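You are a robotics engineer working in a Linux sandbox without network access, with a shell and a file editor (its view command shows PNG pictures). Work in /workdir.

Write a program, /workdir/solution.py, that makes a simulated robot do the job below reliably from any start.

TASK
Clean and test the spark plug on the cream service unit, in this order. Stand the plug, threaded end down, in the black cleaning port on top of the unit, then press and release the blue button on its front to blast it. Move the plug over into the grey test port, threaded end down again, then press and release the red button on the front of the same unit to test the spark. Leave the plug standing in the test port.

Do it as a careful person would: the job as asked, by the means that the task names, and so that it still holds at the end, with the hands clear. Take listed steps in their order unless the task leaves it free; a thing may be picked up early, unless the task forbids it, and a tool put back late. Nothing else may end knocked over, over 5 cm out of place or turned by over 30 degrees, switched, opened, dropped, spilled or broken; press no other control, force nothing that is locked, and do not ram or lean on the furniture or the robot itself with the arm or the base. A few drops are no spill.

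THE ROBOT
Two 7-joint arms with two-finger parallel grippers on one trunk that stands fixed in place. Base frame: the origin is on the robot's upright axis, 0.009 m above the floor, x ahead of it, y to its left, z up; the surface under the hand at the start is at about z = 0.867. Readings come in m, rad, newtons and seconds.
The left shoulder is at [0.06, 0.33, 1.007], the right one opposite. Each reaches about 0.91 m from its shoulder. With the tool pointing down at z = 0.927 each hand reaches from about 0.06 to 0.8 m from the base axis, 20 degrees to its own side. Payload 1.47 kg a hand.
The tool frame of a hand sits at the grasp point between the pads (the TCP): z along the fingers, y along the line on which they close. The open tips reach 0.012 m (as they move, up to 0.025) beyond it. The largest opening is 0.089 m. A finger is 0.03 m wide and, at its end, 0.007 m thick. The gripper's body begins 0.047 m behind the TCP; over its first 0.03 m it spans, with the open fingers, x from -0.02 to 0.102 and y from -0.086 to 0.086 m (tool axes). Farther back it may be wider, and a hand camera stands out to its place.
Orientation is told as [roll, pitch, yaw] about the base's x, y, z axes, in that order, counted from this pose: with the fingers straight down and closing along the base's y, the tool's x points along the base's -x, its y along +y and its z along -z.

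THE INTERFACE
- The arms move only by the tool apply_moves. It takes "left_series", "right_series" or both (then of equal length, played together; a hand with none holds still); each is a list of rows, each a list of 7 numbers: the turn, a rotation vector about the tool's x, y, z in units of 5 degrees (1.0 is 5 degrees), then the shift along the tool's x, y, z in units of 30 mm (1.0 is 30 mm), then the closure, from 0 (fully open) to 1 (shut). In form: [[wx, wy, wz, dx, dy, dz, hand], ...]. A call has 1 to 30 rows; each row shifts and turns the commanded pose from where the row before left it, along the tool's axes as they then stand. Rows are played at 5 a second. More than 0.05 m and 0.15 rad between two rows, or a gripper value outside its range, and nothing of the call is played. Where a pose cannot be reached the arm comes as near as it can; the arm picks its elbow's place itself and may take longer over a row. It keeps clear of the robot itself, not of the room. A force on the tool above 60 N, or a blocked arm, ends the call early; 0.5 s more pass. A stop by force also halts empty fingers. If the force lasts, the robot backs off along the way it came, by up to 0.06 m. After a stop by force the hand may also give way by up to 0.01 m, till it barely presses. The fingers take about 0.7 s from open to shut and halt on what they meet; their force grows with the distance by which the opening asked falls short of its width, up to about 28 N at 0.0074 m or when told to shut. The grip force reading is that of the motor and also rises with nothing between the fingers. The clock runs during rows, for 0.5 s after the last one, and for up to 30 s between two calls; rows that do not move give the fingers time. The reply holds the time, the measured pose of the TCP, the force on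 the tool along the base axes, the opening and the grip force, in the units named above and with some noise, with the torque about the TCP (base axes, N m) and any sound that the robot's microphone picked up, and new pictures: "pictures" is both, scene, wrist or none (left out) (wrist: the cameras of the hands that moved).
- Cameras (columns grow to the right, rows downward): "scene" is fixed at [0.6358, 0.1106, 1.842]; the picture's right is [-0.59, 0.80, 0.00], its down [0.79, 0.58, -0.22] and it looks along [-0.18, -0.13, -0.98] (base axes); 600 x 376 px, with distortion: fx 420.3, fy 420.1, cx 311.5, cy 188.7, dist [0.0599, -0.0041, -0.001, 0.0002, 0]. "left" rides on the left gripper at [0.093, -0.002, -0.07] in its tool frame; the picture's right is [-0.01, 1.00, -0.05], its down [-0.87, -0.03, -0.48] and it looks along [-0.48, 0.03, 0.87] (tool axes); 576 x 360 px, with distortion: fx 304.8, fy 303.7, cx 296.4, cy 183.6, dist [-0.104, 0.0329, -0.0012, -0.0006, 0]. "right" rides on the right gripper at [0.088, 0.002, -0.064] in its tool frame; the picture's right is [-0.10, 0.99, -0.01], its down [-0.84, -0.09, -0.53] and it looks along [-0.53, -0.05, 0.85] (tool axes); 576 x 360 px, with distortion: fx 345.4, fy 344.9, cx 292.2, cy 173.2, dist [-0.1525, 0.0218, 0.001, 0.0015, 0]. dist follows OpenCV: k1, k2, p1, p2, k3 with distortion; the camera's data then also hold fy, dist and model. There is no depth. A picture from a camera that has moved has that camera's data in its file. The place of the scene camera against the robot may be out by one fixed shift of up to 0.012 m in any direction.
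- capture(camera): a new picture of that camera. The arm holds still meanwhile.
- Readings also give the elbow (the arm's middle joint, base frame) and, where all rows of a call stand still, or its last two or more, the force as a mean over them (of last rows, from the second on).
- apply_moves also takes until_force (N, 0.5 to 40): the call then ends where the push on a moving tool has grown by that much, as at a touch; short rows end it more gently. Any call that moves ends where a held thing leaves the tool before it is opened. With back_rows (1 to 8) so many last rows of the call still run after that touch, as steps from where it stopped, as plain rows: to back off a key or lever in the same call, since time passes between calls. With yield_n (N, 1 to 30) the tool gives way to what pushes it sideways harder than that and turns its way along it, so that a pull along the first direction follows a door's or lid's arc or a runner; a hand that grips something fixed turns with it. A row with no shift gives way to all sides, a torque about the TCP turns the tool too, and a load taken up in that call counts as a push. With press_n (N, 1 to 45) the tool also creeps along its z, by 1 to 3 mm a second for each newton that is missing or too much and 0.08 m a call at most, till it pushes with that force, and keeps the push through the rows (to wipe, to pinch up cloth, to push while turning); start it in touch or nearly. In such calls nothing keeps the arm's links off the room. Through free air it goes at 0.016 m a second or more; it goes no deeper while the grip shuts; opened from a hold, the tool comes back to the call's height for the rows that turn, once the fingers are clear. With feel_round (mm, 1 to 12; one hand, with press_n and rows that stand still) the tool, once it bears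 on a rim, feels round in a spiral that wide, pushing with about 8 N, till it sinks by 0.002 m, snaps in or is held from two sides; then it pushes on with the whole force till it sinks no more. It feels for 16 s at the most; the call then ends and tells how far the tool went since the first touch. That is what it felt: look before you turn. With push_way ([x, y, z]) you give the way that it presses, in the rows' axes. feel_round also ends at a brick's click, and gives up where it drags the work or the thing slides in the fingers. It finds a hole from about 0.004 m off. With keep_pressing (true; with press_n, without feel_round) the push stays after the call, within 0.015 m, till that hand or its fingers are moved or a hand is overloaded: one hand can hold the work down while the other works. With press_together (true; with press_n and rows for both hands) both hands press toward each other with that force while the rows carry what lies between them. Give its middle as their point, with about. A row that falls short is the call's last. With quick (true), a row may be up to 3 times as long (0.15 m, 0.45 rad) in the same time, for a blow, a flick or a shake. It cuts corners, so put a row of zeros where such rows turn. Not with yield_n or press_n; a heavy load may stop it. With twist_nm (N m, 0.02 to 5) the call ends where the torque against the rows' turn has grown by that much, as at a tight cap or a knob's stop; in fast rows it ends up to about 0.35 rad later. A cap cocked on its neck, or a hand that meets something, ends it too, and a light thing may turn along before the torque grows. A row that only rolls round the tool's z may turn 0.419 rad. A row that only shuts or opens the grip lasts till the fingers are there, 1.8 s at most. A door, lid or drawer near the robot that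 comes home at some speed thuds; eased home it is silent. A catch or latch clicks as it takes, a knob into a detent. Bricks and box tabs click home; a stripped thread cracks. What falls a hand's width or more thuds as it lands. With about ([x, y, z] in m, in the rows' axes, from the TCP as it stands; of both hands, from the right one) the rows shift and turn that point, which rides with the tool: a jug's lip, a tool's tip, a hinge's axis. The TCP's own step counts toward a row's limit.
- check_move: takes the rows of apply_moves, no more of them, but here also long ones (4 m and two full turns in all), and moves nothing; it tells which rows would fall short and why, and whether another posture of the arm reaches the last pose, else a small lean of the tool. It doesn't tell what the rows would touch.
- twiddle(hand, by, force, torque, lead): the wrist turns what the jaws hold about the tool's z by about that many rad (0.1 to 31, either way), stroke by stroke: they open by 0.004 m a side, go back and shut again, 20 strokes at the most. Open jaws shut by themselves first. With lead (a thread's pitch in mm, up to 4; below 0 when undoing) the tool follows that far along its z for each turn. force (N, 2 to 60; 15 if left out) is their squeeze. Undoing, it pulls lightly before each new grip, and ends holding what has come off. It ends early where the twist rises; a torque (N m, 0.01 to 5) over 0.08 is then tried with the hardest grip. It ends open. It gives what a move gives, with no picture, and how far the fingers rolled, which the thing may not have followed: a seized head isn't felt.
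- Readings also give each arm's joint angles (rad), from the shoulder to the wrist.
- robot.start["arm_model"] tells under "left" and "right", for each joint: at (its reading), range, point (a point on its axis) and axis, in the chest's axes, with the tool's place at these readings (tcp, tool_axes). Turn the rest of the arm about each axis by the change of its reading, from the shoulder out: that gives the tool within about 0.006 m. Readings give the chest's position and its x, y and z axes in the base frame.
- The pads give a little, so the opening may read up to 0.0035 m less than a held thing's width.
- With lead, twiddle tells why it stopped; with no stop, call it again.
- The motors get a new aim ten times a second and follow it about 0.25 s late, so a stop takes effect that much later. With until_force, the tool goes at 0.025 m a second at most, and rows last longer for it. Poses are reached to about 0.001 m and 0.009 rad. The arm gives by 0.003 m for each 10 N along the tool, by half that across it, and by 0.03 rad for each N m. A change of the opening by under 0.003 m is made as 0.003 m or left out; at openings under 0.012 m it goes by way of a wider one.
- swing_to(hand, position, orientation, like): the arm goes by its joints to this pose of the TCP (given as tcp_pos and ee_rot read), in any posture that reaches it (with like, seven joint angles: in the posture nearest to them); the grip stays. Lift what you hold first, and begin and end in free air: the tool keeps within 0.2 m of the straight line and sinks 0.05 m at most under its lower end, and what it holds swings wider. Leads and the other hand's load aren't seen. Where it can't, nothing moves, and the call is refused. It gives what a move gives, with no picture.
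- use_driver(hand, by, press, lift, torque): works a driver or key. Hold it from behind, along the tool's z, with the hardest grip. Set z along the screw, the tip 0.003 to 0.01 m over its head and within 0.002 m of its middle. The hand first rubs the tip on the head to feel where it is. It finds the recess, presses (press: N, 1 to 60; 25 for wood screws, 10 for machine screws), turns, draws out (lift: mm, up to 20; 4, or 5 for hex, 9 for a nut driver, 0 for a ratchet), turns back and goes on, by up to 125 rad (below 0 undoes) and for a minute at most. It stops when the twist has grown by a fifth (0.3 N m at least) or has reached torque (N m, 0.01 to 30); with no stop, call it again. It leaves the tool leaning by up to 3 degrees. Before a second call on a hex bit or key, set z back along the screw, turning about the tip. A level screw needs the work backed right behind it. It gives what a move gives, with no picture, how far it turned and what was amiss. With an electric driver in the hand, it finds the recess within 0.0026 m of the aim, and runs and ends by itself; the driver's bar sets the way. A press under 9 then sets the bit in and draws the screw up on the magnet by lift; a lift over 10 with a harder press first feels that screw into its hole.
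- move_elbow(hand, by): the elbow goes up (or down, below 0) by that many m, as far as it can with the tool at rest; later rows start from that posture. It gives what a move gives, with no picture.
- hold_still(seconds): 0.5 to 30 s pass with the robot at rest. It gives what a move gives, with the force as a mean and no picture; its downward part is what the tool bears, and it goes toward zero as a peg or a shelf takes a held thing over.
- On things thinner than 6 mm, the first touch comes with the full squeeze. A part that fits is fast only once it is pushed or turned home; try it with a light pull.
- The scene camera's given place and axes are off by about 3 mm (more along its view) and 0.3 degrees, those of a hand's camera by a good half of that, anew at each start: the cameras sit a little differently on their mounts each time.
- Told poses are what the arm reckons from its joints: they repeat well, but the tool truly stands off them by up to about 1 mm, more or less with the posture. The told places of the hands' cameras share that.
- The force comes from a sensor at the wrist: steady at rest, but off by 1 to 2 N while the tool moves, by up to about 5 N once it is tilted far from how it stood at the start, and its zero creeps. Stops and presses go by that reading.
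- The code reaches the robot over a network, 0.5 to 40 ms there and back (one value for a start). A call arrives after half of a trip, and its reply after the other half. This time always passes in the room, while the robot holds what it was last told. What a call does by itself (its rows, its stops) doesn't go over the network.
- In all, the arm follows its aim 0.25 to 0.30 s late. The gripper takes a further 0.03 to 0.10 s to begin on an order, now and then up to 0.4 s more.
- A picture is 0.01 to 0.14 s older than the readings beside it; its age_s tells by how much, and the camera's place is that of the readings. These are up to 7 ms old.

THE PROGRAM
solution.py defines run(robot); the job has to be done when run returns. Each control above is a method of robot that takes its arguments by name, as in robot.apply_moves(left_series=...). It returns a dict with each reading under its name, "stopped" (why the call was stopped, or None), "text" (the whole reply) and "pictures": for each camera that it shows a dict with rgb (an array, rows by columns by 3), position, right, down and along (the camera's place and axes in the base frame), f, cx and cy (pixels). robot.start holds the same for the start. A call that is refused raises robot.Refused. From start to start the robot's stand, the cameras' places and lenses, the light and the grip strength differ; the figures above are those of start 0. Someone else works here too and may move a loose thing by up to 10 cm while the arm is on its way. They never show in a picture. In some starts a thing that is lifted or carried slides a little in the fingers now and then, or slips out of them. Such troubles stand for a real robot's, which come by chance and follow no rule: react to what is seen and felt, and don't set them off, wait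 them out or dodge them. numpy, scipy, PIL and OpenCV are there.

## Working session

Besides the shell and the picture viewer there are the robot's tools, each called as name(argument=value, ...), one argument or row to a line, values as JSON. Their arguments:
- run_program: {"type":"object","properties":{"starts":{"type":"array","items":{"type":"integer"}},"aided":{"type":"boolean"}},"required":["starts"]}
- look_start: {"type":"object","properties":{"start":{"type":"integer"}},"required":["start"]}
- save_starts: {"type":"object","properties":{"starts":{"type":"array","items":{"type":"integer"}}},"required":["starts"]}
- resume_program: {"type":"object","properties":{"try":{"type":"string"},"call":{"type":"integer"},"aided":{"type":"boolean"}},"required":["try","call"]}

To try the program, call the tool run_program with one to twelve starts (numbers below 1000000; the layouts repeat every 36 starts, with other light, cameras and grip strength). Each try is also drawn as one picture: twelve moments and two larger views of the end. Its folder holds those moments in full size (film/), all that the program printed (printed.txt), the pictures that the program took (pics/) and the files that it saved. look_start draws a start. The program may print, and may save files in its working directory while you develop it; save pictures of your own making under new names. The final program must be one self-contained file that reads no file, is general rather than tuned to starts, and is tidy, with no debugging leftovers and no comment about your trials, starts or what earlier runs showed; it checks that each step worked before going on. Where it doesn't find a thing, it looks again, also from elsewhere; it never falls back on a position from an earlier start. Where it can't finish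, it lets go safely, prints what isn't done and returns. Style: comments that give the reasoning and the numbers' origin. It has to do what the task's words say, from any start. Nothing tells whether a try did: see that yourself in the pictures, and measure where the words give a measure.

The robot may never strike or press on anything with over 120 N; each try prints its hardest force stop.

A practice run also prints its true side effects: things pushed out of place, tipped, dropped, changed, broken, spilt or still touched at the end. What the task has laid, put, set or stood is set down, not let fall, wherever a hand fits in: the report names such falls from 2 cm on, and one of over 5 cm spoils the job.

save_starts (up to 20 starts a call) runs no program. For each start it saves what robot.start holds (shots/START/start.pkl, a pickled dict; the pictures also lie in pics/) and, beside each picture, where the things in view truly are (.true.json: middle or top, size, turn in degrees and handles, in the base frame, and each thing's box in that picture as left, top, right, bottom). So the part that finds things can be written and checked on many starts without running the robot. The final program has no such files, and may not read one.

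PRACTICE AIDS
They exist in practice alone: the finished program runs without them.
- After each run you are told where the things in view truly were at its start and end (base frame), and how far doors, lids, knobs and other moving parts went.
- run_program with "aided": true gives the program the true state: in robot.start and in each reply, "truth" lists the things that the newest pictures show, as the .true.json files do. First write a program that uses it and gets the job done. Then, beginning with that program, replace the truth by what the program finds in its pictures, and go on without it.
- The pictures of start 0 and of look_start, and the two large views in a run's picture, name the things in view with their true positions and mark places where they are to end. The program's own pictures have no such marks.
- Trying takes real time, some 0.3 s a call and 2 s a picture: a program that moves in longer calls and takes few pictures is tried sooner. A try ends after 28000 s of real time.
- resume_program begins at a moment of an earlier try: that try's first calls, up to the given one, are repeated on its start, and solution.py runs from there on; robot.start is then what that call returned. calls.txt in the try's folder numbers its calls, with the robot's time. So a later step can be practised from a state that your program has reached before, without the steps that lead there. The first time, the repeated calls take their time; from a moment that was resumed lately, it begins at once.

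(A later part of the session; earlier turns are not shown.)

```bash
cd /workdir && ls && wc -l src/*.py dev/harness.py && cat build.sh && cat src/a_shapes.py src/b_*.py
```

```text
build.sh
dev
pics
runs
shots
solution.py
src
src_v1
start0
summ.py
  199 src/a_shapes.py
  417 src/b_vision.py
  208 src/c_arm.py
  225 src/d_plan.py
  362 src/e_job.py
   52 dev/harness.py
 1463 total
#!/bin/bash
cd /workdir; cat src/[a-e]_*.py "$@" > solution.py; python3 -c "compile(open('solution.py').read(),'s','exec')"; wc -l solution.py
"""Clean and test a spark plug on the cream service unit.

The overhead camera finds the unit roughly. A hand camera then fits the
outlines of the unit, the plug stand and the plug in several pictures. The plug
is taken from the side by its insulator and lowered into a port by touch; the
buttons are pressed with the shut fingertips. Every transfer begins and ends by
looking where the plug is, so a plug that was moved or has slipped out is
simply fetched from where it is now.

Lengths are in m, angles in rad and forces in N unless a name says otherwise.
"""
from collections import namedtuple
from functools import cache
from itertools import islice, product

import cv2
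import numpy as np
from scipy.ndimage import map_coordinates
from scipy.optimize import least_squares
from scipy.spatial.transform import Rotation

UP = np.array([0.0, 0.0, 1.0])
FINGERS_DOWN = np.diag([-1.0, 1.0, -1.0])  # the tool axes at roll, pitch and yaw 0

# ------------------------------------------------------------------- shapes --
# Measured on rectified close-ups and given at scale 1; the workplace is larger
# or smaller as a whole, and its scale is fitted in the pictures.
# Unit axes: origin on its top midway between the ports, x away from its front.
UNIT_BOX = ((-0.100, -0.125, -0.110), (0.090, 0.125, 0.0))
FRONT_X, BENCH_Z = UNIT_BOX[0][0], UNIT_BOX[0][2]
PORT_Y = {"cleaning": 0.065, "test": -0.065}
COLLAR_RADIUS = {"cleaning": 0.031, "test": 0.023}
BORE_RADIUS = 0.0115
SEAT_DEPTH = 0.030  # of the ports and of the stand's pockets alike
BUTTON_FACE = {"blue": (-0.113, 0.065, -0.070), "red": (-0.113, -0.065, -0.074)}
BUTTON_RADIUS = 0.0105
DISPLAY_CENTRE, DISPLAY_HALF = (-0.102, 0.0, -0.029), (0.0335, 0.0148)
WINDOW_CENTRE, WINDOW_RADIUS = (-0.102, -0.065, -0.035), 0.018
# Stand axes: origin in the middle of its top, y along the row of pockets.
STAND_BOX = ((-0.020, -0.080, -0.038), (0.020, 0.080, 0.0))
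STAND_FOOT_BOX = ((-0.025, -0.085, -0.038), (0.025, 0.085, -0.030))
STAND_TOP_Z = BENCH_Z - STAND_BOX[0][2]
POCKET_Y, POCKET_HALF = (-0.060, -0.020, 0.020, 0.060), 0.012
# The plug from its threaded end up; the insulator tapers.
Part = namedtuple("Part", "low high radius top_radius")
THREAD = Part(0.0, 0.019, 0.0070, 0.0070)
HEXAGON = Part(0.019, 0.035, 0.0090, 0.0090)
INSULATOR = Part(0.035, 0.072, 0.0058, 0.0046)
TERMINAL = Part(0.072, 0.081, 0.0028, 0.0028)
PLUG_PARTS = (THREAD, HEXAGON, INSULATOR, TERMINAL)
PLUG_LENGTH = TERMINAL.high
GRIP_HEIGHT = (INSULATOR.low + INSULATOR.high) / 2
TAPER = 2 * (INSULATOR.radius - INSULATOR.top_radius) / (INSULATOR.high - INSULATOR.low)
# Edges of a wide open finger that its hand's camera sees against the ground,
# in tool axes: (from, to, way out). Pad's end and side, finger's end and back.
FINGER_EDGES = np.array([((-0.010, 0.0444, 0.0108), (0.010, 0.0444, 0.0108), (0, 0, 1)),
                         ((-0.0145, 0.0444, -0.010), (-0.0145, 0.0444, 0.008), (-1, 0, 0)),
                         ((0.014, 0.048, 0.0118), (0.014, 0.052, 0.0118), (0, 0, 1)),
                         ((0.014, 0.0527, -0.003), (0.014, 0.0527, 0.010), (0, 1, 0))])


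class Trouble(Exception):
    """A step did not work; the text says how."""


def normed(v):
    v = np.asarray(v, float)
    return v / np.linalg.norm(v, axis=-1, keepdims=True)


def distance(a, b):
    return np.linalg.norm(np.subtract(a, b), axis=-1)


def heading(yaw):
    return np.array([np.cos(yaw), np.sin(yaw), 0.0])


def turned(vector, rotation_vector):
    return Rotation.from_rotvec(rotation_vector).apply(vector)


def across(axis):
    """Two unit vectors square to the axis and to each other."""
    first = normed(np.cross(axis, np.eye(3)[np.argmin(np.abs(axis))]))
    return first, np.cross(axis, first)


def lattice(*ticks):
    """All combinations of the ticks, one in each row."""
    return np.stack(np.meshgrid(*ticks, indexing="ij"), -1).reshape(-1, len(ticks)).astype(float)


def box_clearance(points, low, high):
    beyond = np.maximum(np.subtract(low, points), points - high)
    return np.linalg.norm(np.maximum(beyond, 0), axis=-1) + np.minimum(beyond.max(-1), 0)


def best(rated):
    """The (score, thing) pair with the highest score."""
    return max(rated, key=lambda pair: pair[0])


class Frame:
    """Place, turn about the vertical and scale of a thing on the bench."""

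    def __init__(self, origin, yaw, scale):
        self.origin, self.yaw, self.scale = np.array(origin, float), yaw, scale
        self.axes = np.array([heading(yaw), heading(yaw + np.pi / 2), UP])

    def world(self, points):
        return self.origin + self.scale * np.asarray(points, float) @ self.axes

    def local(self, points):
        return (points - self.origin) @ self.axes.T / self.scale

    def changed(self, by):
        """Shifted by by[:3], turned by by[3] and grown by by[4]."""
        return Frame(self.origin + by[:3], self.yaw + by[3], self.scale + by[4])


class Plug:
    """The plug: centre of its threaded end, and the way to its terminal."""

    def __init__(self, foot, axis, scale):
        self.foot, self.axis, self.scale = np.array(foot, float), normed(axis), scale

    def at(self, length):
        return self.foot + self.scale * length * self.axis

    @property
    def middle(self):
        return self.at(PLUG_LENGTH / 2)

    @property
    def upright(self):
        return self.axis[2] > 0.9  # it can lean some 15 degrees in a seat

    def clearance(self, points):
        """About how far the points are from the plug; below 0 inside it."""
        offset = (points - self.foot) / self.scale
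        height = offset @ self.axis
        aside = distance(offset, height[..., None] * self.axis)
        gaps = [np.maximum(np.maximum(part.low - height, height - part.high),
                           aside - np.interp(height, part[:2], part[2:])) for part in PLUG_PARTS]
        return self.scale * np.min(gaps, 0)

    def stands_in(self, seat):
        """Its foot has 4.5 mm of play there; caught on the rim it is 11 mm or more too high."""
        return (self.upright and distance(self.foot[:2], seat[:2]) < 0.009
                and abs(self.foot[2] - seat[2]) < 0.006)

    def nearest(self, point):
        """The point of its axis next to the given one."""
        return self.foot + (point - self.foot) @ self.axis * self.axis

    def moved(self, by):
        return Plug(self.foot + by, self.axis, self.scale)

    def along(self, axis, pivot):
        """Turned about a point of its axis into a new direction."""
        return Plug(pivot - (pivot - self.foot) @ self.axis * normed(axis), axis, self.scale)

    def changed(self, by):
        """Tilted about its middle by by[3] and by[4], and shifted by by[:3]."""
        axis = self.axis + by[3:] @ np.array(across(self.axis))
        return self.along(axis, self.middle).moved(by[:3])


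class Pose:
    """Place of a hand's TCP; the columns of axes are the tool's x, y and z."""

    def __init__(self, position, axes):
        self.position, self.axes = np.array(position, float), axes

    def world(self, points):
        return self.position + np.asarray(points, float) @ self.axes.T

    def moved(self, by):
        return Pose(self.position + by, self.axes)

    def changed(self, by):
        """Shifted by by[:3]; fitting leaves the axes alone."""
        return self.moved(by[:3])

    def back(self, length):
        """Drawn back along the fingers."""
        return self.moved(-length * self.axes[:, 2])

    def angle_to(self, other):
        return np.arccos(np.clip((np.sum(self.axes * other.axes) - 1) / 2, -1, 1))

    def taking(self, plug):
        """The plug in the tool's axes."""
        return Plug((plug.foot - self.position) @ self.axes, plug.axis @ self.axes, plug.scale)

    def carrying(self, held):
        """The other way round: a plug given in the tool's axes, in the base frame."""
        return Plug(self.world(held.foot), self.axes @ held.axis, held.scale)
# ----------------------------------------------------------------- pictures --
class View:
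    """One picture with its camera model."""

    def __init__(self, picture):
        # Grain is smoothed and the exposure divided out, so that one contrast
        # threshold serves every camera and light.
        rgb = cv2.GaussianBlur(np.asarray(picture["rgb"], np.float32), (0, 0), 0.6)
        self.image = rgb / max(float(np.median(rgb)), 1.0)
        self.usable = np.zeros(rgb.shape[:2], np.float32)
        self.usable[2:-2, 2:-2] = 1
        self.position = np.array(picture["position"], float)
        self.axes = np.array([picture[name] for name in ("right", "down", "along")], float)
        self.focal = np.array([picture["f"], picture.get("fy", picture["f"])], float)
        self.centre = np.array([picture["cx"], picture["cy"]], float)
        self.dist = np.array(picture.get("dist", np.zeros(5)), float)

    def project(self, points):
        """Pixels of base-frame points, by OpenCV's lens model."""
        seen = (points - self.position) @ self.axes.T
        depth = np.maximum(seen[..., 2], 1e-3)
        # The lens polynomial folds back far outside the picture, hence the clip.
        x, y = (np.clip(seen[..., i] / depth, -1.5, 1.5) for i in (0, 1))
        k1, k2, p1, p2, k3 = self.dist
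        r2 = x * x + y * y
        radial = np.maximum(1 + r2 * (k1 + r2 * (k2 + r2 * k3)), 0.7)
        bent = np.stack([x * radial + 2 * p1 * x * y + p2 * (r2 + 2 * x * x),
                         y * radial + 2 * p2 * x * y + p1 * (r2 + 2 * y * y)], -1)
        return bent * self.focal + self.centre

    def hide(self, corners):
        """Mark as unusable what the convex body with these corners covers."""
        hull = cv2.convexHull(np.round(self.project(corners)).astype(np.int32))
        cv2.fillConvexPoly(self.usable, hull, 0)

    def sample(self, pixels):
        """Colours at a 2D array of pixels, and which of them are usable."""
        pixels = np.asarray(pixels, np.float32)
        colours = cv2.remap(self.image, pixels, None, cv2.INTER_LINEAR,
                            borderMode=cv2.BORDER_REPLICATE)
        return colours, cv2.remap(self.usable, pixels, None, cv2.INTER_LINEAR) > 0.99

    def plan(self, frame, half, cell):
        """The picture redrawn on the frame's level plane, as (lightness, yellowness).

        Both are logarithms, so exposure and colour cast only add a constant.
        """
        ticks = np.arange(-half, half + cell / 2, cell)
        x, y = np.meshgrid(ticks, ticks, indexing="ij")
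        colours, usable = self.sample(self.project(frame.world(np.dstack([x, y, 0 * x]))))
        colours[~usable] = np.median(self.image[::8, ::8], axis=(0, 1))
        red, green, blue = np.moveaxis(np.log(colours + 0.15), -1, 0)  # 0.15 tames dark grain
        return np.dstack([(red + green) / 2, 2 * ((red + green) / 2 - blue)])


# ---------------------------------------------- rough search: colour sketches --
# (lightness, yellowness) of the materials against the bench, as View.plan gives them.
BENCH, CREAM, BLACK, WOOD = (0.0, 0.0), (0.25, 0.40), (-0.7, 0.0), (0.1, 0.9)
BUTTON_COLOUR = {"blue": (-0.4, -0.8), "red": (-0.3, 0.5)}
SHADE = np.array([-0.3, 0.0])  # upright faces get less light


class Sketch:
    """A thing as a camera sees it, drawn on the level plane of the thing's frame."""

    def __init__(self, eye, half_x, half_y, cell, ground):
        self.eye, self.cell = eye, cell
        self.x, self.y = np.meshgrid(np.arange(-half_x, half_x + cell / 2, cell),
                                     np.arange(-half_y, half_y + cell / 2, cell), indexing="ij")
        self.image = np.full(self.x.shape + (2,), ground, np.float32)

    def at_height(self, z):
        """Where the cells' lines of sight pass this height."""
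        share = z / self.eye[2]
        return self.x + share * (self.eye[0] - self.x), self.y + share * (self.eye[1] - self.y)

    def slab(self, low, high, z, colour):
        x, y = self.at_height(z)
        self.image[(x >= low[0]) & (x <= high[0]) & (y >= low[1]) & (y <= high[1])] = colour

    def box(self, low, high, colour):
        for z in np.linspace(low[2], high[2], 8):
            self.slab(low, high, z, colour + SHADE)
        self.slab(low, high, high[2], colour)

    def disc(self, centre, radius, colour):
        x, y = self.at_height(centre[2])
        self.image[np.hypot(x - centre[0], y - centre[1]) <= radius] = colour


def unit_sketch(eye, cell):
    sketch = Sketch(eye, 0.132, 0.150, cell, BENCH)
    sketch.box(*UNIT_BOX, CREAM)
    for name, face in BUTTON_FACE.items():
        sketch.disc(face, BUTTON_RADIUS, BUTTON_COLOUR[name])
    for (port, colour), z in product((("cleaning", BLACK), ("test", BENCH)),
                                     np.linspace(0, SEAT_DEPTH, 3)):
        sketch.disc((0, PORT_Y[port], z), COLLAR_RADIUS[port], colour)
    return sketch


def stand_sketch(eye, cell):
    sketch = Sketch(eye, 0.034, 0.094, cell, BENCH)
    sketch.box(*STAND_BOX, WOOD)
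    for y in POCKET_Y:
        sketch.slab((-POCKET_HALF, y - POCKET_HALF), (POCKET_HALF, y + POCKET_HALF), 0,
                    np.add(WOOD, BLACK) / 2 + SHADE)
    return sketch


def seek(draw, view, frames, half, cell):
    """The best match within half of any frame's origin: (correlation, frame)."""
    found = []
    for frame in frames:
        sketch, plan = draw(frame.local(view.position), cell), view.plan(frame, half, cell)
        plan[::2, ::2] += 0.1  # a faint chequer, lest featureless ground match by chance
        match = cv2.matchTemplate(plan, sketch.image, cv2.TM_CCOEFF_NORMED)
        i, j = np.unravel_index(np.argmax(match), match.shape)
        origin = frame.world([i * cell - half - sketch.x[0, 0], j * cell - half - sketch.y[0, 0], 0])
        found.append((match[i, j], Frame(origin, frame.yaw, frame.scale)))
    return best(found)


def rough_unit(view):
    """The unit anywhere in a picture, to about 2 cm: (correlation, frame)."""
    def frames(towards, yaws_deg, scales):
        # One picture cannot tell size from distance. But the bench grows with
        # the workplace: the unit's top is about 1.02 m times the scale high.
        # This only seeds the search; the hand camera measures the height.
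        for yaw, scale in product(np.radians(yaws_deg), scales):
            length = (1.02 * scale - view.position[2]) / towards[2]
            yield Frame(view.position + length * towards, yaw, scale)

    coarse = frames(view.axes[2], range(-180, 180, 8), (0.93, 1.0, 1.07))
    match, unit = seek(unit_sketch, view, coarse, 0.72, 0.006)
    for half, cell, step in ((0.21, 0.006, 2), (0.165, 0.003, 1)):
        steps = step * np.arange(-4, 5)
        finer = frames(unit.origin - view.position, np.degrees(unit.yaw) + steps,
                       unit.scale + 0.005 * steps)
        match, unit = seek(unit_sketch, view, finer, half, cell)
    return match, unit


def nearer_unit(view, unit):
    """A roughly known unit in a hand camera's picture, to a few pixels: (correlation, frame)."""
    for half, cell, step in ((0.24, 0.006, 3), (0.165, 0.003, 1)):
        steps, sight = step * np.arange(-3, 4), unit.origin - view.position
        frames = [Frame(unit.origin + 0.012 * farther * sight, unit.yaw + 0.012 * turn, unit.scale)
                  for farther, turn in product(steps, steps)]
        match, unit = seek(unit_sketch, view, frames, half, cell)
    return match, unit


def rough_stand(view, unit):
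    """The plug stand round the unit's front, to a few mm: (correlation, frame)."""
    stand = Frame(unit.world([2 * FRONT_X, 0, STAND_TOP_Z]), unit.yaw, unit.scale)
    for half, cell, turns_deg in ((0.30, 0.004, range(-90, 90, 5)), (0.12, 0.002, range(-5, 6))):
        frames = [stand.changed([0, 0, 0, turn, 0]) for turn in np.radians(turns_deg)]
        match, stand = seek(stand_sketch, view, frames, half, cell)
    return match, stand


# ------------------------------------------------- exact places: edge fitting --
# An outline is an array of edge points, each with three rows: its place, the
# edge's direction and the way out of the shape. All but the plug's are
# outlines of dark shapes on a lighter ground.
def circle(centre, first, second, radius, count):
    turn = np.linspace(0, 2 * np.pi, count, endpoint=False)[:, None]
    out = np.cos(turn) * first + np.sin(turn) * second
    along = np.cos(turn) * second - np.sin(turn) * first
    return np.stack([centre + radius * out, along, out], 1)


def line(start, end, out, count):
    share = (np.arange(count)[:, None] + 0.5) / count
    points = start + share * (end - start)
    return np.stack(np.broadcast_arrays(points, normed(end - start), out), 1)


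def rectangle(centre, first, second, count):
    """first and second reach from the centre to the sides."""
    return np.concatenate([line(centre + out - along, centre + out + along, normed(out), count)
                           for out, along in ((first, second), (-first, second),
                                              (second, first), (-second, first))])


def unit_outline(unit, view):
    """Bores, black collar, display and spark window, and which points face the camera."""
    x, y, z = unit.scale * unit.axes
    parts = [circle(unit.world([0, side, SEAT_DEPTH]), x, y, BORE_RADIUS, 40)
             for side in PORT_Y.values()]
    seen = [np.ones(80, bool)]
    # Against the cream top one sees the far half of the collar's rim and the
    # near half of its foot.
    for height, side in ((SEAT_DEPTH, -1), (0, 1)):
        rim = circle(unit.world([0, PORT_Y["cleaning"], height]), x, y,
                     COLLAR_RADIUS["cleaning"], 40)
        parts.append(rim)
        seen.append(side * np.sum(rim[:, 2] * (view.position - rim[:, 0]), 1) > 0)
    parts.append(rectangle(unit.world(DISPLAY_CENTRE), DISPLAY_HALF[0] * y, DISPLAY_HALF[1] * z, 8))
    parts.append(circle(unit.world(WINDOW_CENTRE), y, z, WINDOW_RADIUS, 16))
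    facing = normed(unit.world(DISPLAY_CENTRE) - view.position) @ unit.axes[0]
    seen.append(np.full(48, facing > 0.35))
    return np.concatenate(parts), np.concatenate(seen)


def stand_outline(stand, _view):
    """The mouths of the four pockets."""
    x, y, _ = POCKET_HALF * stand.scale * stand.axes
    points = np.concatenate([rectangle(stand.world([0, side, 0]), x, y, 5) for side in POCKET_Y])
    return points, np.ones(len(points), bool)


def fingers_outline(pose, _view):
    """The ends of the wide open fingers."""
    edges = np.concatenate([FINGER_EDGES, FINGER_EDGES * [1, -1, 1]])
    points = np.concatenate([line(pose.world(start), pose.world(end), pose.axes @ out, 10)
                             for start, end, out in edges])
    return points, np.ones(len(points), bool)


def plug_outline(plug, view):
    """Flanks and end circles of the plug's parts, and which points are not hidden."""
    side = normed(np.cross(plug.axis, view.position - plug.middle))
    front = np.cross(side, plug.axis)
    pieces = []
    for part in PLUG_PARTS:
        ends = ((plug.at(part.low), plug.scale * part.radius),
                (plug.at(part.high), plug.scale * part.top_radius))
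        pieces += [circle(centre, side, front, radius, 16) for centre, radius in ends]
        pieces += [line(*(centre + radius * out for centre, radius in ends), out,
                        round((part.high - part.low) / 0.002)) for out in (side, -side)]
    points = np.concatenate(pieces)
    # A point is hidden if its line of sight runs through the plug itself.
    steps = np.geomspace(0.001, 0.06, 20)[:, None, None]
    sight = points[:, 0] + steps * normed(view.position - points[:, 0])
    seen = np.all(plug.clearance(sight) > -1e-4, 0)
    if plug.upright:  # its lower end is then inside a seat or under the fingers
        seen &= (points[:, 0] - plug.at(HEXAGON.high - 0.001)) @ plug.axis > 0
    return points, seen


def drawn(outline, thing, view):
    """An outline's visible points: their numbers, places and outward normals in the picture."""
    points, seen = outline(thing, view)
    place, along, out = np.moveaxis(points[seen], 1, 0)
    pixel = view.project(place)
    tangent = normed(view.project(place + 1e-4 * along) - pixel + 1e-9)
    normal = tangent[:, ::-1] * [1, -1]
    outward = np.sum(normal * (view.project(place + 1e-4 * out) - pixel), 1)
    return np.flatnonzero(seen), place, normal * np.where(outward < 0, -1, 1)[:, None]


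def contrast(outline, view, pixels, normals):
    """How well the picture shows the outline's kind of edge here, and where it can tell."""
    def difference(way):
        (ahead, usable), (behind, usable_too) = view.sample(pixels + way), view.sample(pixels - way)
        return ahead - behind, usable & usable_too

    over, usable = difference(normals)
    along, _ = difference(normals[:, ::-1] * [1, -1])
    if outline is not plug_outline:  # the plug is lighter than some grounds, darker than others
        over = np.maximum(over, 0)
    # An edge that only crosses the outline changes along it as well.
    step = np.sqrt(np.mean(over ** 2, -1)) - np.sqrt(np.mean(along ** 2, -1))
    return np.maximum(step, 0) * usable, usable


NO_SHIFT = np.zeros((1, 3))


def scores(outline, thing, views, shifts, width=1.0):
    """How much of the outline the pictures show (0 to 1), for each shift of the thing.

    Edges are felt over width pixels to each side; more forgives a rougher guess.
    """
    total, count, points = np.zeros(len(shifts)), np.zeros(len(shifts)), 0
    for view in views:
        _, place, normal = drawn(outline, thing, view)
        pixels = view.project(place + shifts[:, None])
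        step, usable = contrast(outline, view, pixels, width * normal)
        total += np.sum(step ** 2 / (step ** 2 + 0.08 ** 2), 1)  # grain is about 0.03
        count += usable.sum(1)
        points = max(points, len(place))
    return total / np.maximum(count, 0.7 * points)  # a glimpse of a thing proves little


def best_shift(outline, thing, views, shifts, width=1.0):
    """The best of these shifts: (score, shifted thing)."""
    score = scores(outline, thing, views, shifts, width)
    return score.max(), thing.changed(np.r_[shifts[np.argmax(score)], 0, 0])


def fit(outline, thing, views, doubt, reaches=(3, 2, 1.5)):
    """Move the thing till its outline lies on the pictures' edges: (score, thing).

    doubt tells how far off each of its five values may be; reaches tell, for
    each round, within how many pixels an edge is looked for.
    """
    doubt = np.maximum(doubt, 1e-6)
    change = np.zeros(5)  # in units of the doubt
    for reach in reaches:
        offsets = np.arange(-reach, reach + 0.1, 0.25)
        pairs = []
        for view in views:
            index, place, normal = drawn(outline, thing.changed(change * doubt), view)
            pixel = view.project(place)
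            step, usable = contrast(outline, view, pixel + offsets[:, None, None] * normal, normal)
            peak = np.argmax(step, 0)
            good = usable.all(0) & (step.max(0) > 0.05) & (peak > 0) & (peak < len(offsets) - 1)
            edge = pixel + offsets[peak, None] * normal
            pairs.append((view, index[good], edge[good], normal[good]))

        def misfit(trial):
            moved = thing.changed(trial * doubt)
            gaps = np.concatenate([
                np.sum((view.project(outline(moved, view)[0][index, 0]) - edge) * normal, 1)
                for view, index, edge, normal in pairs])
            # Gaps of over a pixel are mostly other things' edges: they count less.
            return np.r_[np.sign(gaps) * np.sqrt(np.log1p(gaps ** 2)), trial]

        change = least_squares(misfit, change, method="lm", max_nfev=36).x
    return best_shift(outline, thing.changed(change * doubt), views, NO_SHIFT)



# ---------------------------------------------------------- finding the plug --
def seated_plug(views, seat, scale):
    """The plug as it would stand in this seat, or with its hexagon on the rim: (score, plug)."""
    play = np.arange(-0.004, 0.0041, 0.0005)  # 2.5 mm in the seat, and the seat's own error
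    shifts = lattice(play, play, [0, scale * (SEAT_DEPTH - HEXAGON.low)])
    _, plug = best_shift(plug_outline, Plug(seat, UP, scale), views, shifts)
    return fit(plug_outline, plug, views, [0.002, 0.002, 0.001, 0.1, 0.1], (3, 2))


def refitted_plug(views, plug):
    """A plug known to about 5 mm, in pictures from nearby: (score in the newest, plug)."""
    ticks = np.arange(-0.005, 0.0051, 0.0005)
    sideways = across(normed(plug.middle - views[-1].position))
    _, plug = best_shift(plug_outline, plug, views[-1:], lattice(ticks, ticks) @ sideways, 1.5)
    _, plug = fit(plug_outline, plug, views, [0.002, 0.002, 0.002, 0.1, 0.1], (5, 3, 2))
    return best_shift(plug_outline, plug, views[-1:], NO_SHIFT)


def held_plug(view, pose, expected):
    """The plug between the fingers, where it may have slid or turned: (score, plug)."""
    closing, pivot = pose.axes[:, 1], expected.nearest(pose.position)
    # Sideways it cannot slide: what shows there is the error of the camera's place.
    tried = lattice(np.arange(-0.02, 0.0081, 0.0005), np.arange(-0.003, 0.0031, 0.00025))
    found = []
    for turn in np.radians(range(-30, 31, 2)):
        plug = expected.along(turned(expected.axis, turn * closing), pivot)
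        shifts = tried @ [plug.axis, closing]
        # Seen almost end-on, a turn is hard to tell from a slide: it has to show clearly.
        doubt = 0.06 * (turn != 0) + 0.05 * abs(turn) + 3 * abs(tried[:, 0])
        score = scores(plug_outline, plug, [view], shifts, 1.5) - doubt
        found.append((score.max(), plug.moved(shifts[np.argmax(score)])))
    return best(found)


def white_rods(views, spots, scale, count):
    """Guesses at a plug in any attitude: the spots where most pictures show a thin white rod."""
    def slim_things(view):
        # In blue light the ceramic outshines the bench, the cream paint and the wood.
        blue = np.log(view.image[..., 2] + 0.15)
        width = 2 * INSULATOR.radius * view.focal[0] / distance(view.position, spots.mean(0))
        disc = cv2.getStructuringElement(cv2.MORPH_ELLIPSE, (2 * int(width) + 1,) * 2)
        light, dark = (np.minimum(cv2.morphologyEx(blue, kind, disc), 0.6)
                       for kind in (cv2.MORPH_TOPHAT, cv2.MORPH_BLACKHAT))
        return cv2.GaussianBlur((light - dark / 2) * view.usable, (0, 0), width / 5)

    def votes(points):
        return sum(map_coordinates(image, np.moveaxis(view.project(points), -1, 0)[::-1], order=1)
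                   for image, view in zip(maps, views))

    def votes_along(part, feet):
        lengths = np.linspace(part.low + 0.003, part.high - 0.003, 4)
        return sum(votes(feet + scale * length * axes) for length in lengths)

    maps = [slim_things(view) for view in views]
    yaw, rise = np.radians(lattice(range(0, 360, 6), range(-84, 90, 12))).T
    axes = np.column_stack([np.cos(yaw) * np.cos(rise), np.sin(yaw) * np.cos(rise), np.sin(rise)])
    tally = votes(spots)
    for _ in range(count):
        spot = spots[np.argmax(tally)]
        tally[distance(spots, spot) < 0.035] = -np.inf
        centres = spot + 0.004 * lattice(*[range(-3, 4)] * 3)
        feet = centres[np.argsort(-votes(centres))[:60], None] - scale * GRIP_HEIGHT * axes
        merit = votes_along(INSULATOR, feet) - votes_along(THREAD, feet) / 2  # the thread is dark
        for _ in range(2):  # a rod looks much the same either way round
            i, j = np.unravel_index(np.argmax(merit), merit.shape)
            merit[:, axes @ axes[j] > 0] = -np.inf
            yield Plug(feet[i, j], axes[j], scale)


def loose_plug(views, guess):
    """The plug near a rough guess: (score in the two pictures that show it best, plug)."""
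    ticks = np.linspace(-0.003, 0.003, 5)
    shifts = lattice(2 * ticks, ticks, ticks) @ [guess.axis, *across(guess.axis)]
    tilts = lattice([0], [0], [0], (-0.15, 0, 0.15), (-0.15, 0, 0.15))
    _, plug = best(best_shift(plug_outline, guess.changed(tilt), views, shifts, 2)
                   for tilt in tilts)
    _, plug = fit(plug_outline, plug, views, [0.003, 0.003, 0.003, 0.1, 0.1])
    each = sorted(scores(plug_outline, plug, [view], NO_SHIFT)[0] for view in views)
    return np.mean(each[-2:]), plug


def display_text(view, unit):
    """The display's inside, straightened out, as a grey picture with 0.5 mm cells."""
    y, z = np.meshgrid(*(np.arange(0.005 - half, half - 0.005, 0.0005) for half in DISPLAY_HALF))
    colours, _ = view.sample(view.project(unit.world(np.dstack([0 * y, y, z]) + DISPLAY_CENTRE)))
    return colours.mean(-1)


def likeness(text, other):
    """Correlation of two pictures of the display that may be shifted by 2 mm."""
    return cv2.matchTemplate(text, other[4:-4, 4:-4], cv2.TM_CCOEFF_NORMED).max()
```

```bash
cd /workdir && cat src/c_*.py src/d_*.py
```

```text
# ---------------------------------------------------------------------- arms --
FULL_OPENING, PAD_HALF_WIDTH, FINGER_END = 0.089, 0.015, 0.007
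# The hand behind its fingers in tool axes, measured in the other hand's
# pictures: body and flange, camera, and the block opposite the camera.
HAND_BOXES = (((-0.038, -0.056, -0.26), (0.038, 0.056, -0.07)),
              ((0.0, -0.022, -0.10), (0.112, 0.022, -0.05)),
              ((-0.060, -0.030, -0.125), (0.0, 0.030, -0.08)))


def tip_reach(opening):
    """How far the fingertips lie beyond the TCP: they swing on links of 0.055 m."""
    return np.sqrt(0.055 ** 2 - (opening / 2 - 0.009) ** 2) - 0.0305


def finger_points(opening, side):
    """Points all over one finger, which thickens by half the way from its tip."""
    x, share, way = lattice(np.linspace(-1, 1, 5) * PAD_HALF_WIDTH, (0, 0.5, 1),
                            np.arange(0, 0.061, 0.005)).T
    return np.column_stack([x, side * (opening / 2 + share * (FINGER_END + way / 2)),
                            tip_reach(opening) - way])


@cache
def hand_points(opening):
    """Points all over the hand, in tool axes."""
    spread = 0.054 + 0.4 * opening
    knuckles = ((-0.025, -spread, -0.07), (0.025, spread, -0.033))
    boxes = [lattice(*(np.linspace(a, b, int((b - a) / 0.02) + 2) for a, b in zip(low, high)))
             for low, high in HAND_BOXES + (knuckles,)]
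    return np.concatenate(boxes + [finger_points(opening, side) for side in (-1, 1)])


def pointing(yaw, pitch, roll=0.0):
    """Tool axes with the fingers pitch below level; at no roll the camera is on top."""
    z = np.cos(pitch) * heading(yaw) - np.sin(pitch) * UP
    y = heading(yaw - np.pi / 2)
    return Rotation.from_rotvec(roll * z).as_matrix() @ np.column_stack([np.cross(y, z), y, z])


class Arm:
    """One arm: its kinematics, its moves, its gripper and its camera."""

    def __init__(self, robot, side):
        self.robot, self.side = robot, side
        self.readings, self.sounds = dict(robot.start), ""
        self.aim, self.closure = self.pose, 0.0
        model = robot.start["arm_model"][side]
        chest = Pose(robot.start["chest position"], np.array(robot.start["chest axes"]).T)
        self.model_angles, self.limits = np.array(model["at"]), np.array(model["range"]).T
        self.pivots, self.hinges = chest.world(model["point"]), normed(model["axis"] @ chest.axes.T)
        self.model_tool = Pose(chest.world(model["tcp"]), chest.axes @ np.array(model["tool_axes"]).T)
        self.shoulder = self.pivots[0]
        self.camera_error = np.zeros(3)
        view = self.look()
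        self.camera_place = (view.position - self.aim.position) @ self.aim.axes
        self.camera_tilt = np.arccos(view.axes[2] @ self.aim.axes[:, 2])

    def reading(self, name):
        return np.array(self.readings[f"{self.side}_{name}"], float)

    @property
    def pose(self):
        turn = Rotation.from_euler("xyz", self.reading("ee_rot")).as_matrix()
        return Pose(self.reading("tcp_pos"), turn @ FINGERS_DOWN)

    @property
    def gripping(self):
        """Whether the shut fingers have something between them (the terminal is 5.6 mm)."""
        return self.closure == 1 and self.reading("width") > 0.003

    def bearing(self, point):
        return np.arctan2(point[1] - self.shoulder[1], point[0] - self.shoulder[0])

    def chain(self, angles):
        """The tool's pose and the joints' pivots and hinges at these joint angles."""
        link, pivots, hinges = Pose(np.zeros(3), np.eye(3)), [], []
        turns = Rotation.from_rotvec(self.hinges * (angles - self.model_angles)[:, None])
        for pivot, hinge, turn in zip(self.pivots, self.hinges, turns.as_matrix()):
            pivots.append(link.world(pivot))
            hinges.append(link.axes @ hinge)
            link = Pose(link.world(pivot - turn @ pivot), link.axes @ turn)
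        tool = Pose(link.world(self.model_tool.position), link.axes @ self.model_tool.axes)
        return tool, np.array(pivots), np.array(hinges)

    def posture(self, pose):
        """Joint angles that reach the pose with the elbow up, or None."""
        # By the arm model, the wrist lies 0.247 m behind the TCP and 0.076 m
        # beside the tool's axis, and 0.649 m at most from the shoulder.
        x, y, z = (pose.back(0.247).position - self.shoulder) @ pose.axes
        if np.hypot(np.hypot(x, y) - 0.076, z) > 0.649:
            return None
        swivel = self.bearing(pose.position) * np.sign(self.hinges[0, 2])
        seeds = [np.array([swivel, 0.3, 0, 1.5, 0, 0.3, roll]) for roll in np.arange(-2.8, 3, 0.7)]
        _, angles = best((np.sum(self.chain(seed)[0].axes * pose.axes), seed) for seed in seeds)
        for _ in range(150):  # damped least squares; 0.3 m weighs turns against shifts
            tool, pivots, hinges = self.chain(angles)
            miss = np.r_[pose.position - tool.position,
                         0.3 * Rotation.from_matrix(pose.axes @ tool.axes.T).as_rotvec()]
            if np.linalg.norm(miss) < 2e-4:
                return angles
            rates = np.vstack([np.cross(hinges, tool.position - pivots).T, 0.3 * hinges.T])
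            damping = (1e-5 + 0.1 * miss @ miss) * np.eye(6)
            angles = np.clip(angles + rates.T @ np.linalg.solve(rates @ rates.T + damping, miss),
                             self.limits[0] + 0.1, self.limits[1] - 0.1)
        return None

    def note(self, reply, goal):
        """Take in a reply; tell whether the call got to its goal."""
        self.readings.update(reply)
        self.sounds += str(reply.get("heard", ""))
        arrived = goal is not None and not reply["stopped"] and "out of reach" not in reply["text"]
        # Rows add to the commanded pose, which a stop resets to where the tool is.
        self.aim = goal if arrived else self.pose
        return arrived

    def play(self, rows, goal, **options):
        series = [[*map(float, row), self.closure] for row in rows]
        return self.note(self.robot.apply_moves(**{f"{self.side}_series": series}, **options), goal)

    def pause(self, rows):
        self.play(np.zeros((rows, 6)), self.aim)

    def glide(self, pose, step, **options):
        """Go in a straight line, step m a row; tell whether the hand got there."""
        start, shift = self.aim, pose.position - self.aim.position
        turn = Rotation.from_matrix(start.axes.T @ pose.axes).as_rotvec()
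        count = int(max(np.linalg.norm(shift) / step, np.linalg.norm(turn) / 0.12) + 0.999)
        poses = [Pose(start.position + share * shift,
                      start.axes @ Rotation.from_rotvec(share * turn).as_matrix())
                 for share in np.linspace(0, 1, count + 1)]
        rows = [np.r_[np.degrees(turn) / 5, shift @ at.axes / 0.03] / count for at in poses[:-1]]
        return all(self.play(rows[first:first + 30], poses[min(first + 30, count)], **options)
                   for first in range(0, count, 30))

    def move(self, pose, step=0.03):
        """Go in a straight line through free air."""
        if not self.glide(pose, step):
            raise Trouble(f"a move ended early: {self.readings['stopped'] or 'out of reach'}")

    def touch(self, pose, force, step):
        """Go towards the pose till something pushes back; tell whether it did."""
        if self.glide(pose, step, until_force=force):
            return False
        if "force" not in (self.readings["stopped"] or ""):
            raise Trouble(f"a move ended early: {self.readings['stopped'] or 'out of reach'}")
        return True

    def feel_round(self, width_mm):
        """Slide what is held about on a rim till it sinks in."""
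        self.play(np.zeros((3, 6)), None, press_n=5, feel_round=width_mm,
                  push_way=(-UP @ self.aim.axes).tolist())

    def swung(self, pose, posture):
        """Go by the joints; tell whether the robot has found a way."""
        angles = Rotation.from_matrix(pose.axes @ FINGERS_DOWN).as_euler("xyz")
        try:
            reply = self.robot.swing_to(hand=self.side, position=pose.position.tolist(),
                                        orientation=angles.tolist(), like=posture.tolist())
        except self.robot.Refused:
            return False
        if not self.note(reply, pose):
            raise Trouble(f"a swing ended early: {reply['stopped']}")
        return True

    def swing(self, pose):
        """Go by the joints through free air, which also puts the posture in order."""
        posture = self.posture(pose)
        if posture is None:
            raise Trouble("a pose is out of reach")
        if self.swung(pose, posture):
            return
        # A wide swing with a load may be refused. Short ones along the same way
        # do it, and unlike a straight line they keep the wrist within its range.
        start, angles = self.aim.position, self.reading("joint angles")
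        for share in np.linspace(0, 1, 2 + int(np.abs(posture - angles).max() / 0.4))[1:]:
            between = angles + share * (posture - angles)
            stage = Pose(start + share * (pose.position - start), self.chain(between)[0].axes)
            if not self.swung(stage, between):
                self.move(stage)

    def open_to(self, opening):
        closure = 1 - opening / FULL_OPENING
        if closure != self.closure:
            self.closure = closure
            self.pause(2)

    def look(self, hide_fingers=True):
        view = View(self.robot.capture(camera=self.side)["pictures"][self.side])
        view.position -= self.pose.axes @ self.camera_error
        for side in (-1, 1) if hide_fingers else ():
            view.hide(self.pose.world(finger_points(self.reading("width"), side)))
        return view

    def check_camera(self):
        """Its told place is out by a few mm: the wide open fingers seem shifted by as much."""
        views, ticks = [self.look(hide_fingers=False)], np.linspace(-0.008, 0.008, 21)
        _, seen = best_shift(fingers_outline, self.pose, views, lattice(ticks, ticks, ticks), 2)
        score, seen = fit(fingers_outline, seen, views, [0.002, 0.002, 0.002, 0, 0], (4, 3, 2))
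        if score > 0.75:
            self.camera_error += (seen.position - self.pose.position) @ self.pose.axes

    def looking_at(self, point, away, dip_deg, turn_deg=0):
        """The pose in which the camera has the point in its middle, away m off."""
        yaw, dip = self.bearing(point) + np.radians(turn_deg), np.radians(dip_deg)
        axes = pointing(yaw, dip - self.camera_tilt)
        return Pose(point - away * pointing(yaw, dip)[:, 2] - axes @ self.camera_place, axes)


# ------------------------------------------------------------------ planning --
STAND_OFF = 0.07  # a hand comes in and leaves along its fingers over this length
LIFT = 0.05 * UP  # out of a seat, with 0.02 m to spare for a plug that has slid
Grasp = namedtuple("Grasp", "pose opening snug")  # snug: the opening that just clears the plug


def hold(scale, lean_deg, depth, shift=0.0, camera_side=1):
    """A way to hold the plug across the fingers, as the plug in tool axes.

    The hand leans over the terminal, on whose side the camera is (or, with -1,
    is not). The pads reach depth past the plug's axis and, unless shifted along
    it, keep 5 mm from the hexagon: the grip does not depend on how that is turned.
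    """
    cos, sin = np.cos(np.radians(lean_deg)), np.sin(np.radians(lean_deg))
    axis, inward = np.array([camera_side * cos, 0, -sin]), np.array([camera_side * sin, 0, cos])
    overhang = max(0, -0.014 * sin / cos)  # leaning the other way, the pads must pass over it
    length = scale * HEXAGON.high + 0.005 + PAD_HALF_WIDTH * cos + overhang + shift
    tip = np.array([0, 0, tip_reach(2 * INSULATOR.radius)])
    return Plug(tip - length * axis - (depth - PAD_HALF_WIDTH * abs(sin)) * inward, axis, scale)


def pose_with(held, plug, towards):
    """The pose that has the held plug at the given one, the fingers nearest to towards."""
    def triad(axis, way):
        side = normed(np.cross(axis, way))
        return np.column_stack([axis, side, np.cross(axis, side)])

    axes = triad(plug.axis, towards) @ triad(held.axis, [0, 0, 1]).T
    return Pose(plug.foot - axes @ held.foot, axes)


def side_grasps(arm, plug):
    """Grasps of a standing plug, best first. A flat hand and a shallow grip reach farthest."""
    straight = plug.along(UP, plug.at(INSULATOR.high))
    for turn, (lean, depth) in product(np.radians((0, 30, -30, 60, -60)),
                                       ((20, 0.020), (15, 0.020), (15, 0.013), (35, 0.013))):
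        towards = heading(arm.bearing(plug.foot) + turn)
        yield Grasp(pose_with(hold(plug.scale, lean, depth), straight, towards), 0.055, None)


def top_grasps(plug):
    """Grasps of a lying plug, best first; the tips stop 2.5 mm short of what it lies on.

    Apart from leaning, the hand may roll round the plug, or come askew and turn
    it straight as the fingers shut. As a last resort it takes the hexagon.
    """
    def awkwardness(way):
        lean, roll, skew, shift, camera_side, opening = way
        return (abs(lean - 18) / 2 + abs(roll) + abs(skew) + 1000 * abs(shift)
                - 10 * camera_side + 500 * abs(opening - 0.032))

    ways = product((18, 26, 40, 55, 0, -20, -40, -55), (0, 10, -10, 19, -19, 28, -28),
                   (0, 20, -20, 40, -40), (0, 0.010, -0.028), (1, -1), (0.021, 0.032, 0.046))
    for lean, roll, skew, shift, camera_side, opening in sorted(ways, key=awkwardness):
        roll, axis = np.radians(roll), turned(plug.axis, np.radians(skew) * UP)
        # It lies on a flat of its hexagon; rolled, the lower finger meets the ground sooner.
        height = plug.scale * HEXAGON.radius * np.cos(np.pi / 6)
        depth = (height - 0.0025 - (opening / 2 + FINGER_END) * abs(np.sin(roll))) / np.cos(roll)
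        pose = pose_with(hold(plug.scale, lean, depth, shift, camera_side),
                         plug.along(axis, plug.at(GRIP_HEIGHT + shift)), turned(-UP, roll * axis))
        part = HEXAGON if shift < 0 else INSULATOR
        yield Grasp(pose, opening, 2 * plug.scale * part.radius + 0.003)


def gripped(pose, plug):
    """The plug in tool axes once the fingers have shut on it and centred it."""
    held = pose.taking(plug)
    held = held.along(held.axis * [1, 0, 1], held.nearest([0, 0, tip_reach(0)]))
    return Plug(held.foot * [1, 0, 1], held.axis, held.scale)


class Workplace:
    """The unit, the stand if it has been seen, and the ways a hand can go among them."""

    # In unit axes: the bench, the shelf over the unit's back, and to both sides
    # the room that is left to the other gear on the bench.
    SURROUNDINGS = (((-1, -1, -1), (1, 1, BENCH_Z)), ((0.11, -1, 0.15), (1, 1, 1)),
                    ((-0.25, 0.23, -1), (1, 1, 0.06)), ((-0.25, -1, -1), (1, -0.23, 0.06)))

    def __init__(self, unit, stand=None):
        self.unit, self.stand = unit, stand
        self.ports = {port: unit.world([0, y, 0]) for port, y in PORT_Y.items()}
        self.pockets = [stand.world([0, y, -SEAT_DEPTH])
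                        for y in sorted(POCKET_Y, key=abs)] if stand else []
        self.seats = [*self.ports.values(), *self.pockets]

    def gaps(self, points):
        """How far each point is from anything but the plug; seats count as solid."""
        local = self.unit.local(points)
        buttons = [(np.subtract(face, [0, BUTTON_RADIUS, BUTTON_RADIUS]),
                    (FRONT_X, face[1] + BUTTON_RADIUS, face[2] + BUTTON_RADIUS))
                   for face in BUTTON_FACE.values()]
        gaps = [box_clearance(local, *box) for box in (UNIT_BOX, *buttons, *self.SURROUNDINGS)]
        gaps += [np.maximum(distance(local[..., :2], [0, y]) - COLLAR_RADIUS[port],
                            local[..., 2] - SEAT_DEPTH) for port, y in PORT_Y.items()]
        if self.stand:
            gaps += [box_clearance(self.stand.local(points), *box)
                     for box in (STAND_BOX, STAND_FOOT_BOX)]
        return self.unit.scale * np.min(gaps, 0)

    def clearance(self, points):
        return self.gaps(points).min()

    def admits(self, plug):
        """Whether the plug can be like this: inside nothing, but for its lower half in a seat."""
        low = plug.middle if plug.upright else plug.foot
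        return self.clearance(np.linspace(low, plug.at(PLUG_LENGTH))) > 0

    def resting_spots(self):
        """Where a loose plug's insulator can be: up to its length above the bench or the unit."""
        heights = np.arange(0.007, PLUG_LENGTH, 0.005)
        over_bench = lattice(np.arange(-0.45, 0.2, 0.005), np.arange(-0.4, 0.4, 0.005),
                             BENCH_Z + heights)
        over_unit = lattice(np.arange(-0.13, 0.12, 0.005), np.arange(-0.15, 0.15, 0.005), heights)
        spots = self.unit.world(np.vstack([over_bench, over_unit]))
        return spots[self.gaps(spots) > 0]

    def reaches(self, arm, pose):
        """Whether the arm gets there, with 3 mm to spare and room for its elbow and wrist."""
        posture = arm.posture(pose.moved(0.003 * normed(pose.position - arm.shoulder)))
        return posture is not None and self.clearance(arm.chain(posture)[1][3:6]) > 0.05

    def passable(self, arm, route, opening):
        """Whether the hand gets along these poses in straight lines."""
        if any(pose is None for pose in route):
            return False
        hands = [pose.world(hand_points(opening)) for pose in route]
        return (all(self.reaches(arm, pose) for pose in route)
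                and all(self.clearance(np.linspace(one, other, 9)) > 0.001
                        for one, other in zip(hands, hands[1:])))

    def gate(self, arm, pose):
        """The nearest pose in free air, above and in front of the unit, or None.

        Swings go from gate to gate; they may sink by 0.05 m.
        """
        lowest = pose.world(hand_points(FULL_OPENING))[:, 2].min()
        high = pose.moved(max(0, self.unit.origin[2] + 0.11 - lowest) * UP)
        for way in np.arange(0, 0.4, 0.02):
            gate = high.moved(-way * heading(arm.bearing(pose.position)))
            if self.unit.local(gate.position)[0] < FRONT_X - 0.07 and self.reaches(arm, gate):
                return gate
        return None

    def carrying_route(self, arm, start, end):
        """From one lifted pose to another: up and over, or for a wide turn from gate to gate."""
        if start.angle_to(end) > 0.6:
            return [start, self.gate(arm, start), self.gate(arm, end), end]
        rise = end.position[2] - start.position[2]
        if abs(rise) < 0.005:
            return [start, end]
        return [start, start.moved(rise * UP) if rise > 0 else end.moved(-rise * UP), end]

    def grasps(self, arm, plug):
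        """The grasps that the arm can get to and lift from, best first."""
        for grasp in side_grasps(arm, plug) if abs(plug.axis[2]) > 0.9 else top_grasps(plug):
            hand, near = grasp.pose.world(hand_points(grasp.opening)), grasp.pose.back(STAND_OFF)
            if (self.clearance(hand) > 0.001 and plug.clearance(hand).min() > 0.003
                    and self.passable(arm, [near, grasp.pose, grasp.pose.moved(LIFT)], grasp.opening)
                    and self.passable(arm, [self.gate(arm, near), near], grasp.opening)):
                yield grasp

    def goals(self, kind, plug):
        """Ways for the plug to be in a port, the stand, the seat below it or on the bench."""
        if kind != "bench":
            seats = {"stand": self.pockets, **{port: [seat] for port, seat in self.ports.items()},
                     "below": [seat for seat in self.seats
                               if distance(seat[:2], plug.foot[:2]) < POCKET_HALF]}
            return [Plug(seat, UP, plug.scale) for seat in seats[kind]]
        lying = [Plug(self.unit.world([x, y - side * PLUG_LENGTH / 2, BENCH_Z + HEXAGON.radius]),
                      side * self.unit.axes[1], plug.scale)
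                 for x, y, side in product((-0.29, -0.19), (0, 0.08, -0.05), (1, -1))]
        room = 0.04  # to be left all round; measured that high up, so that the bench does not count
        return [goal for goal in lying
                if self.clearance(np.linspace(goal.foot, goal.at(PLUG_LENGTH)) + room * UP) > room]

    def setting(self, arm, held, start, kind):
        """The pose that sets the held plug down at such a goal, coming from start, or None."""
        for goal in self.goals(kind, start.carrying(held)):
            pose = pose_with(held, goal, heading(arm.bearing(goal.foot)) if goal.upright else -UP)
            if not goal.upright:  # with a deep grip the fingertips meet the bench first
                short = 0.002 - self.clearance(pose.world(hand_points(0.02)))
                pose = pose.moved(np.clip(short, 0, 0.015) * UP)
            route = self.carrying_route(arm, start, pose.moved(LIFT))
            if self.passable(arm, route[1:] + [pose], 0.02):
                return pose
        return None

    def transfer(self, arms, plug, port, failed):
        """The arm and the grasp for the plug's next move towards the port.

        What cannot go there at once goes to the stand, where either hand can take
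        it anew, or else to the bench. Poses like the failed ones come last.
        """
        def failures(grasp):
            return sum(distance(grasp.pose.position, pose.position) < 0.008
                       and grasp.pose.angle_to(pose) < 0.2 for pose in failed)

        @cache
        def choice(arm):
            return sorted(islice(self.grasps(arm, plug), 40), key=failures)

        in_stand = any(plug.stands_in(pocket) for pocket in self.pockets)
        for kind, arm in product([port] if in_stand else [port, "stand", "bench"], arms):
            for grasp in choice(arm):
                if self.setting(arm, gripped(grasp.pose, plug), grasp.pose.moved(LIFT), kind):
                    return arm, grasp
        raise Trouble("no hand can take the plug from where it is")

    def pressing(self, arm, face):
        """The pose with the shut fingertips 4 mm before a button's face, or None.

        They come down steeply over the stand, and the camera is turned to the display.
        """
        options = []
        for pitch_deg, high in product((56, 50, 62, 44, 36), (0.001, 0.004)):
            axes = pointing(self.unit.yaw, np.radians(pitch_deg), np.copysign(np.pi / 2, face[1]))
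            edge = [0, np.copysign(FINGER_END, axes[2, 1]), tip_reach(0)]  # of the upper finger
            pose = Pose(self.unit.world(np.add(face, [-0.004, 0, high])) - axes @ edge, axes)
            if all(self.reaches(arm, end) for end in (pose.back(STAND_OFF),
                                                      pose.moved(0.016 * self.unit.axes[0]))):
                options.append((min(self.clearance(pose.world(hand_points(0))), 0.003), pose))
        return best(options)[1] if options else None
```

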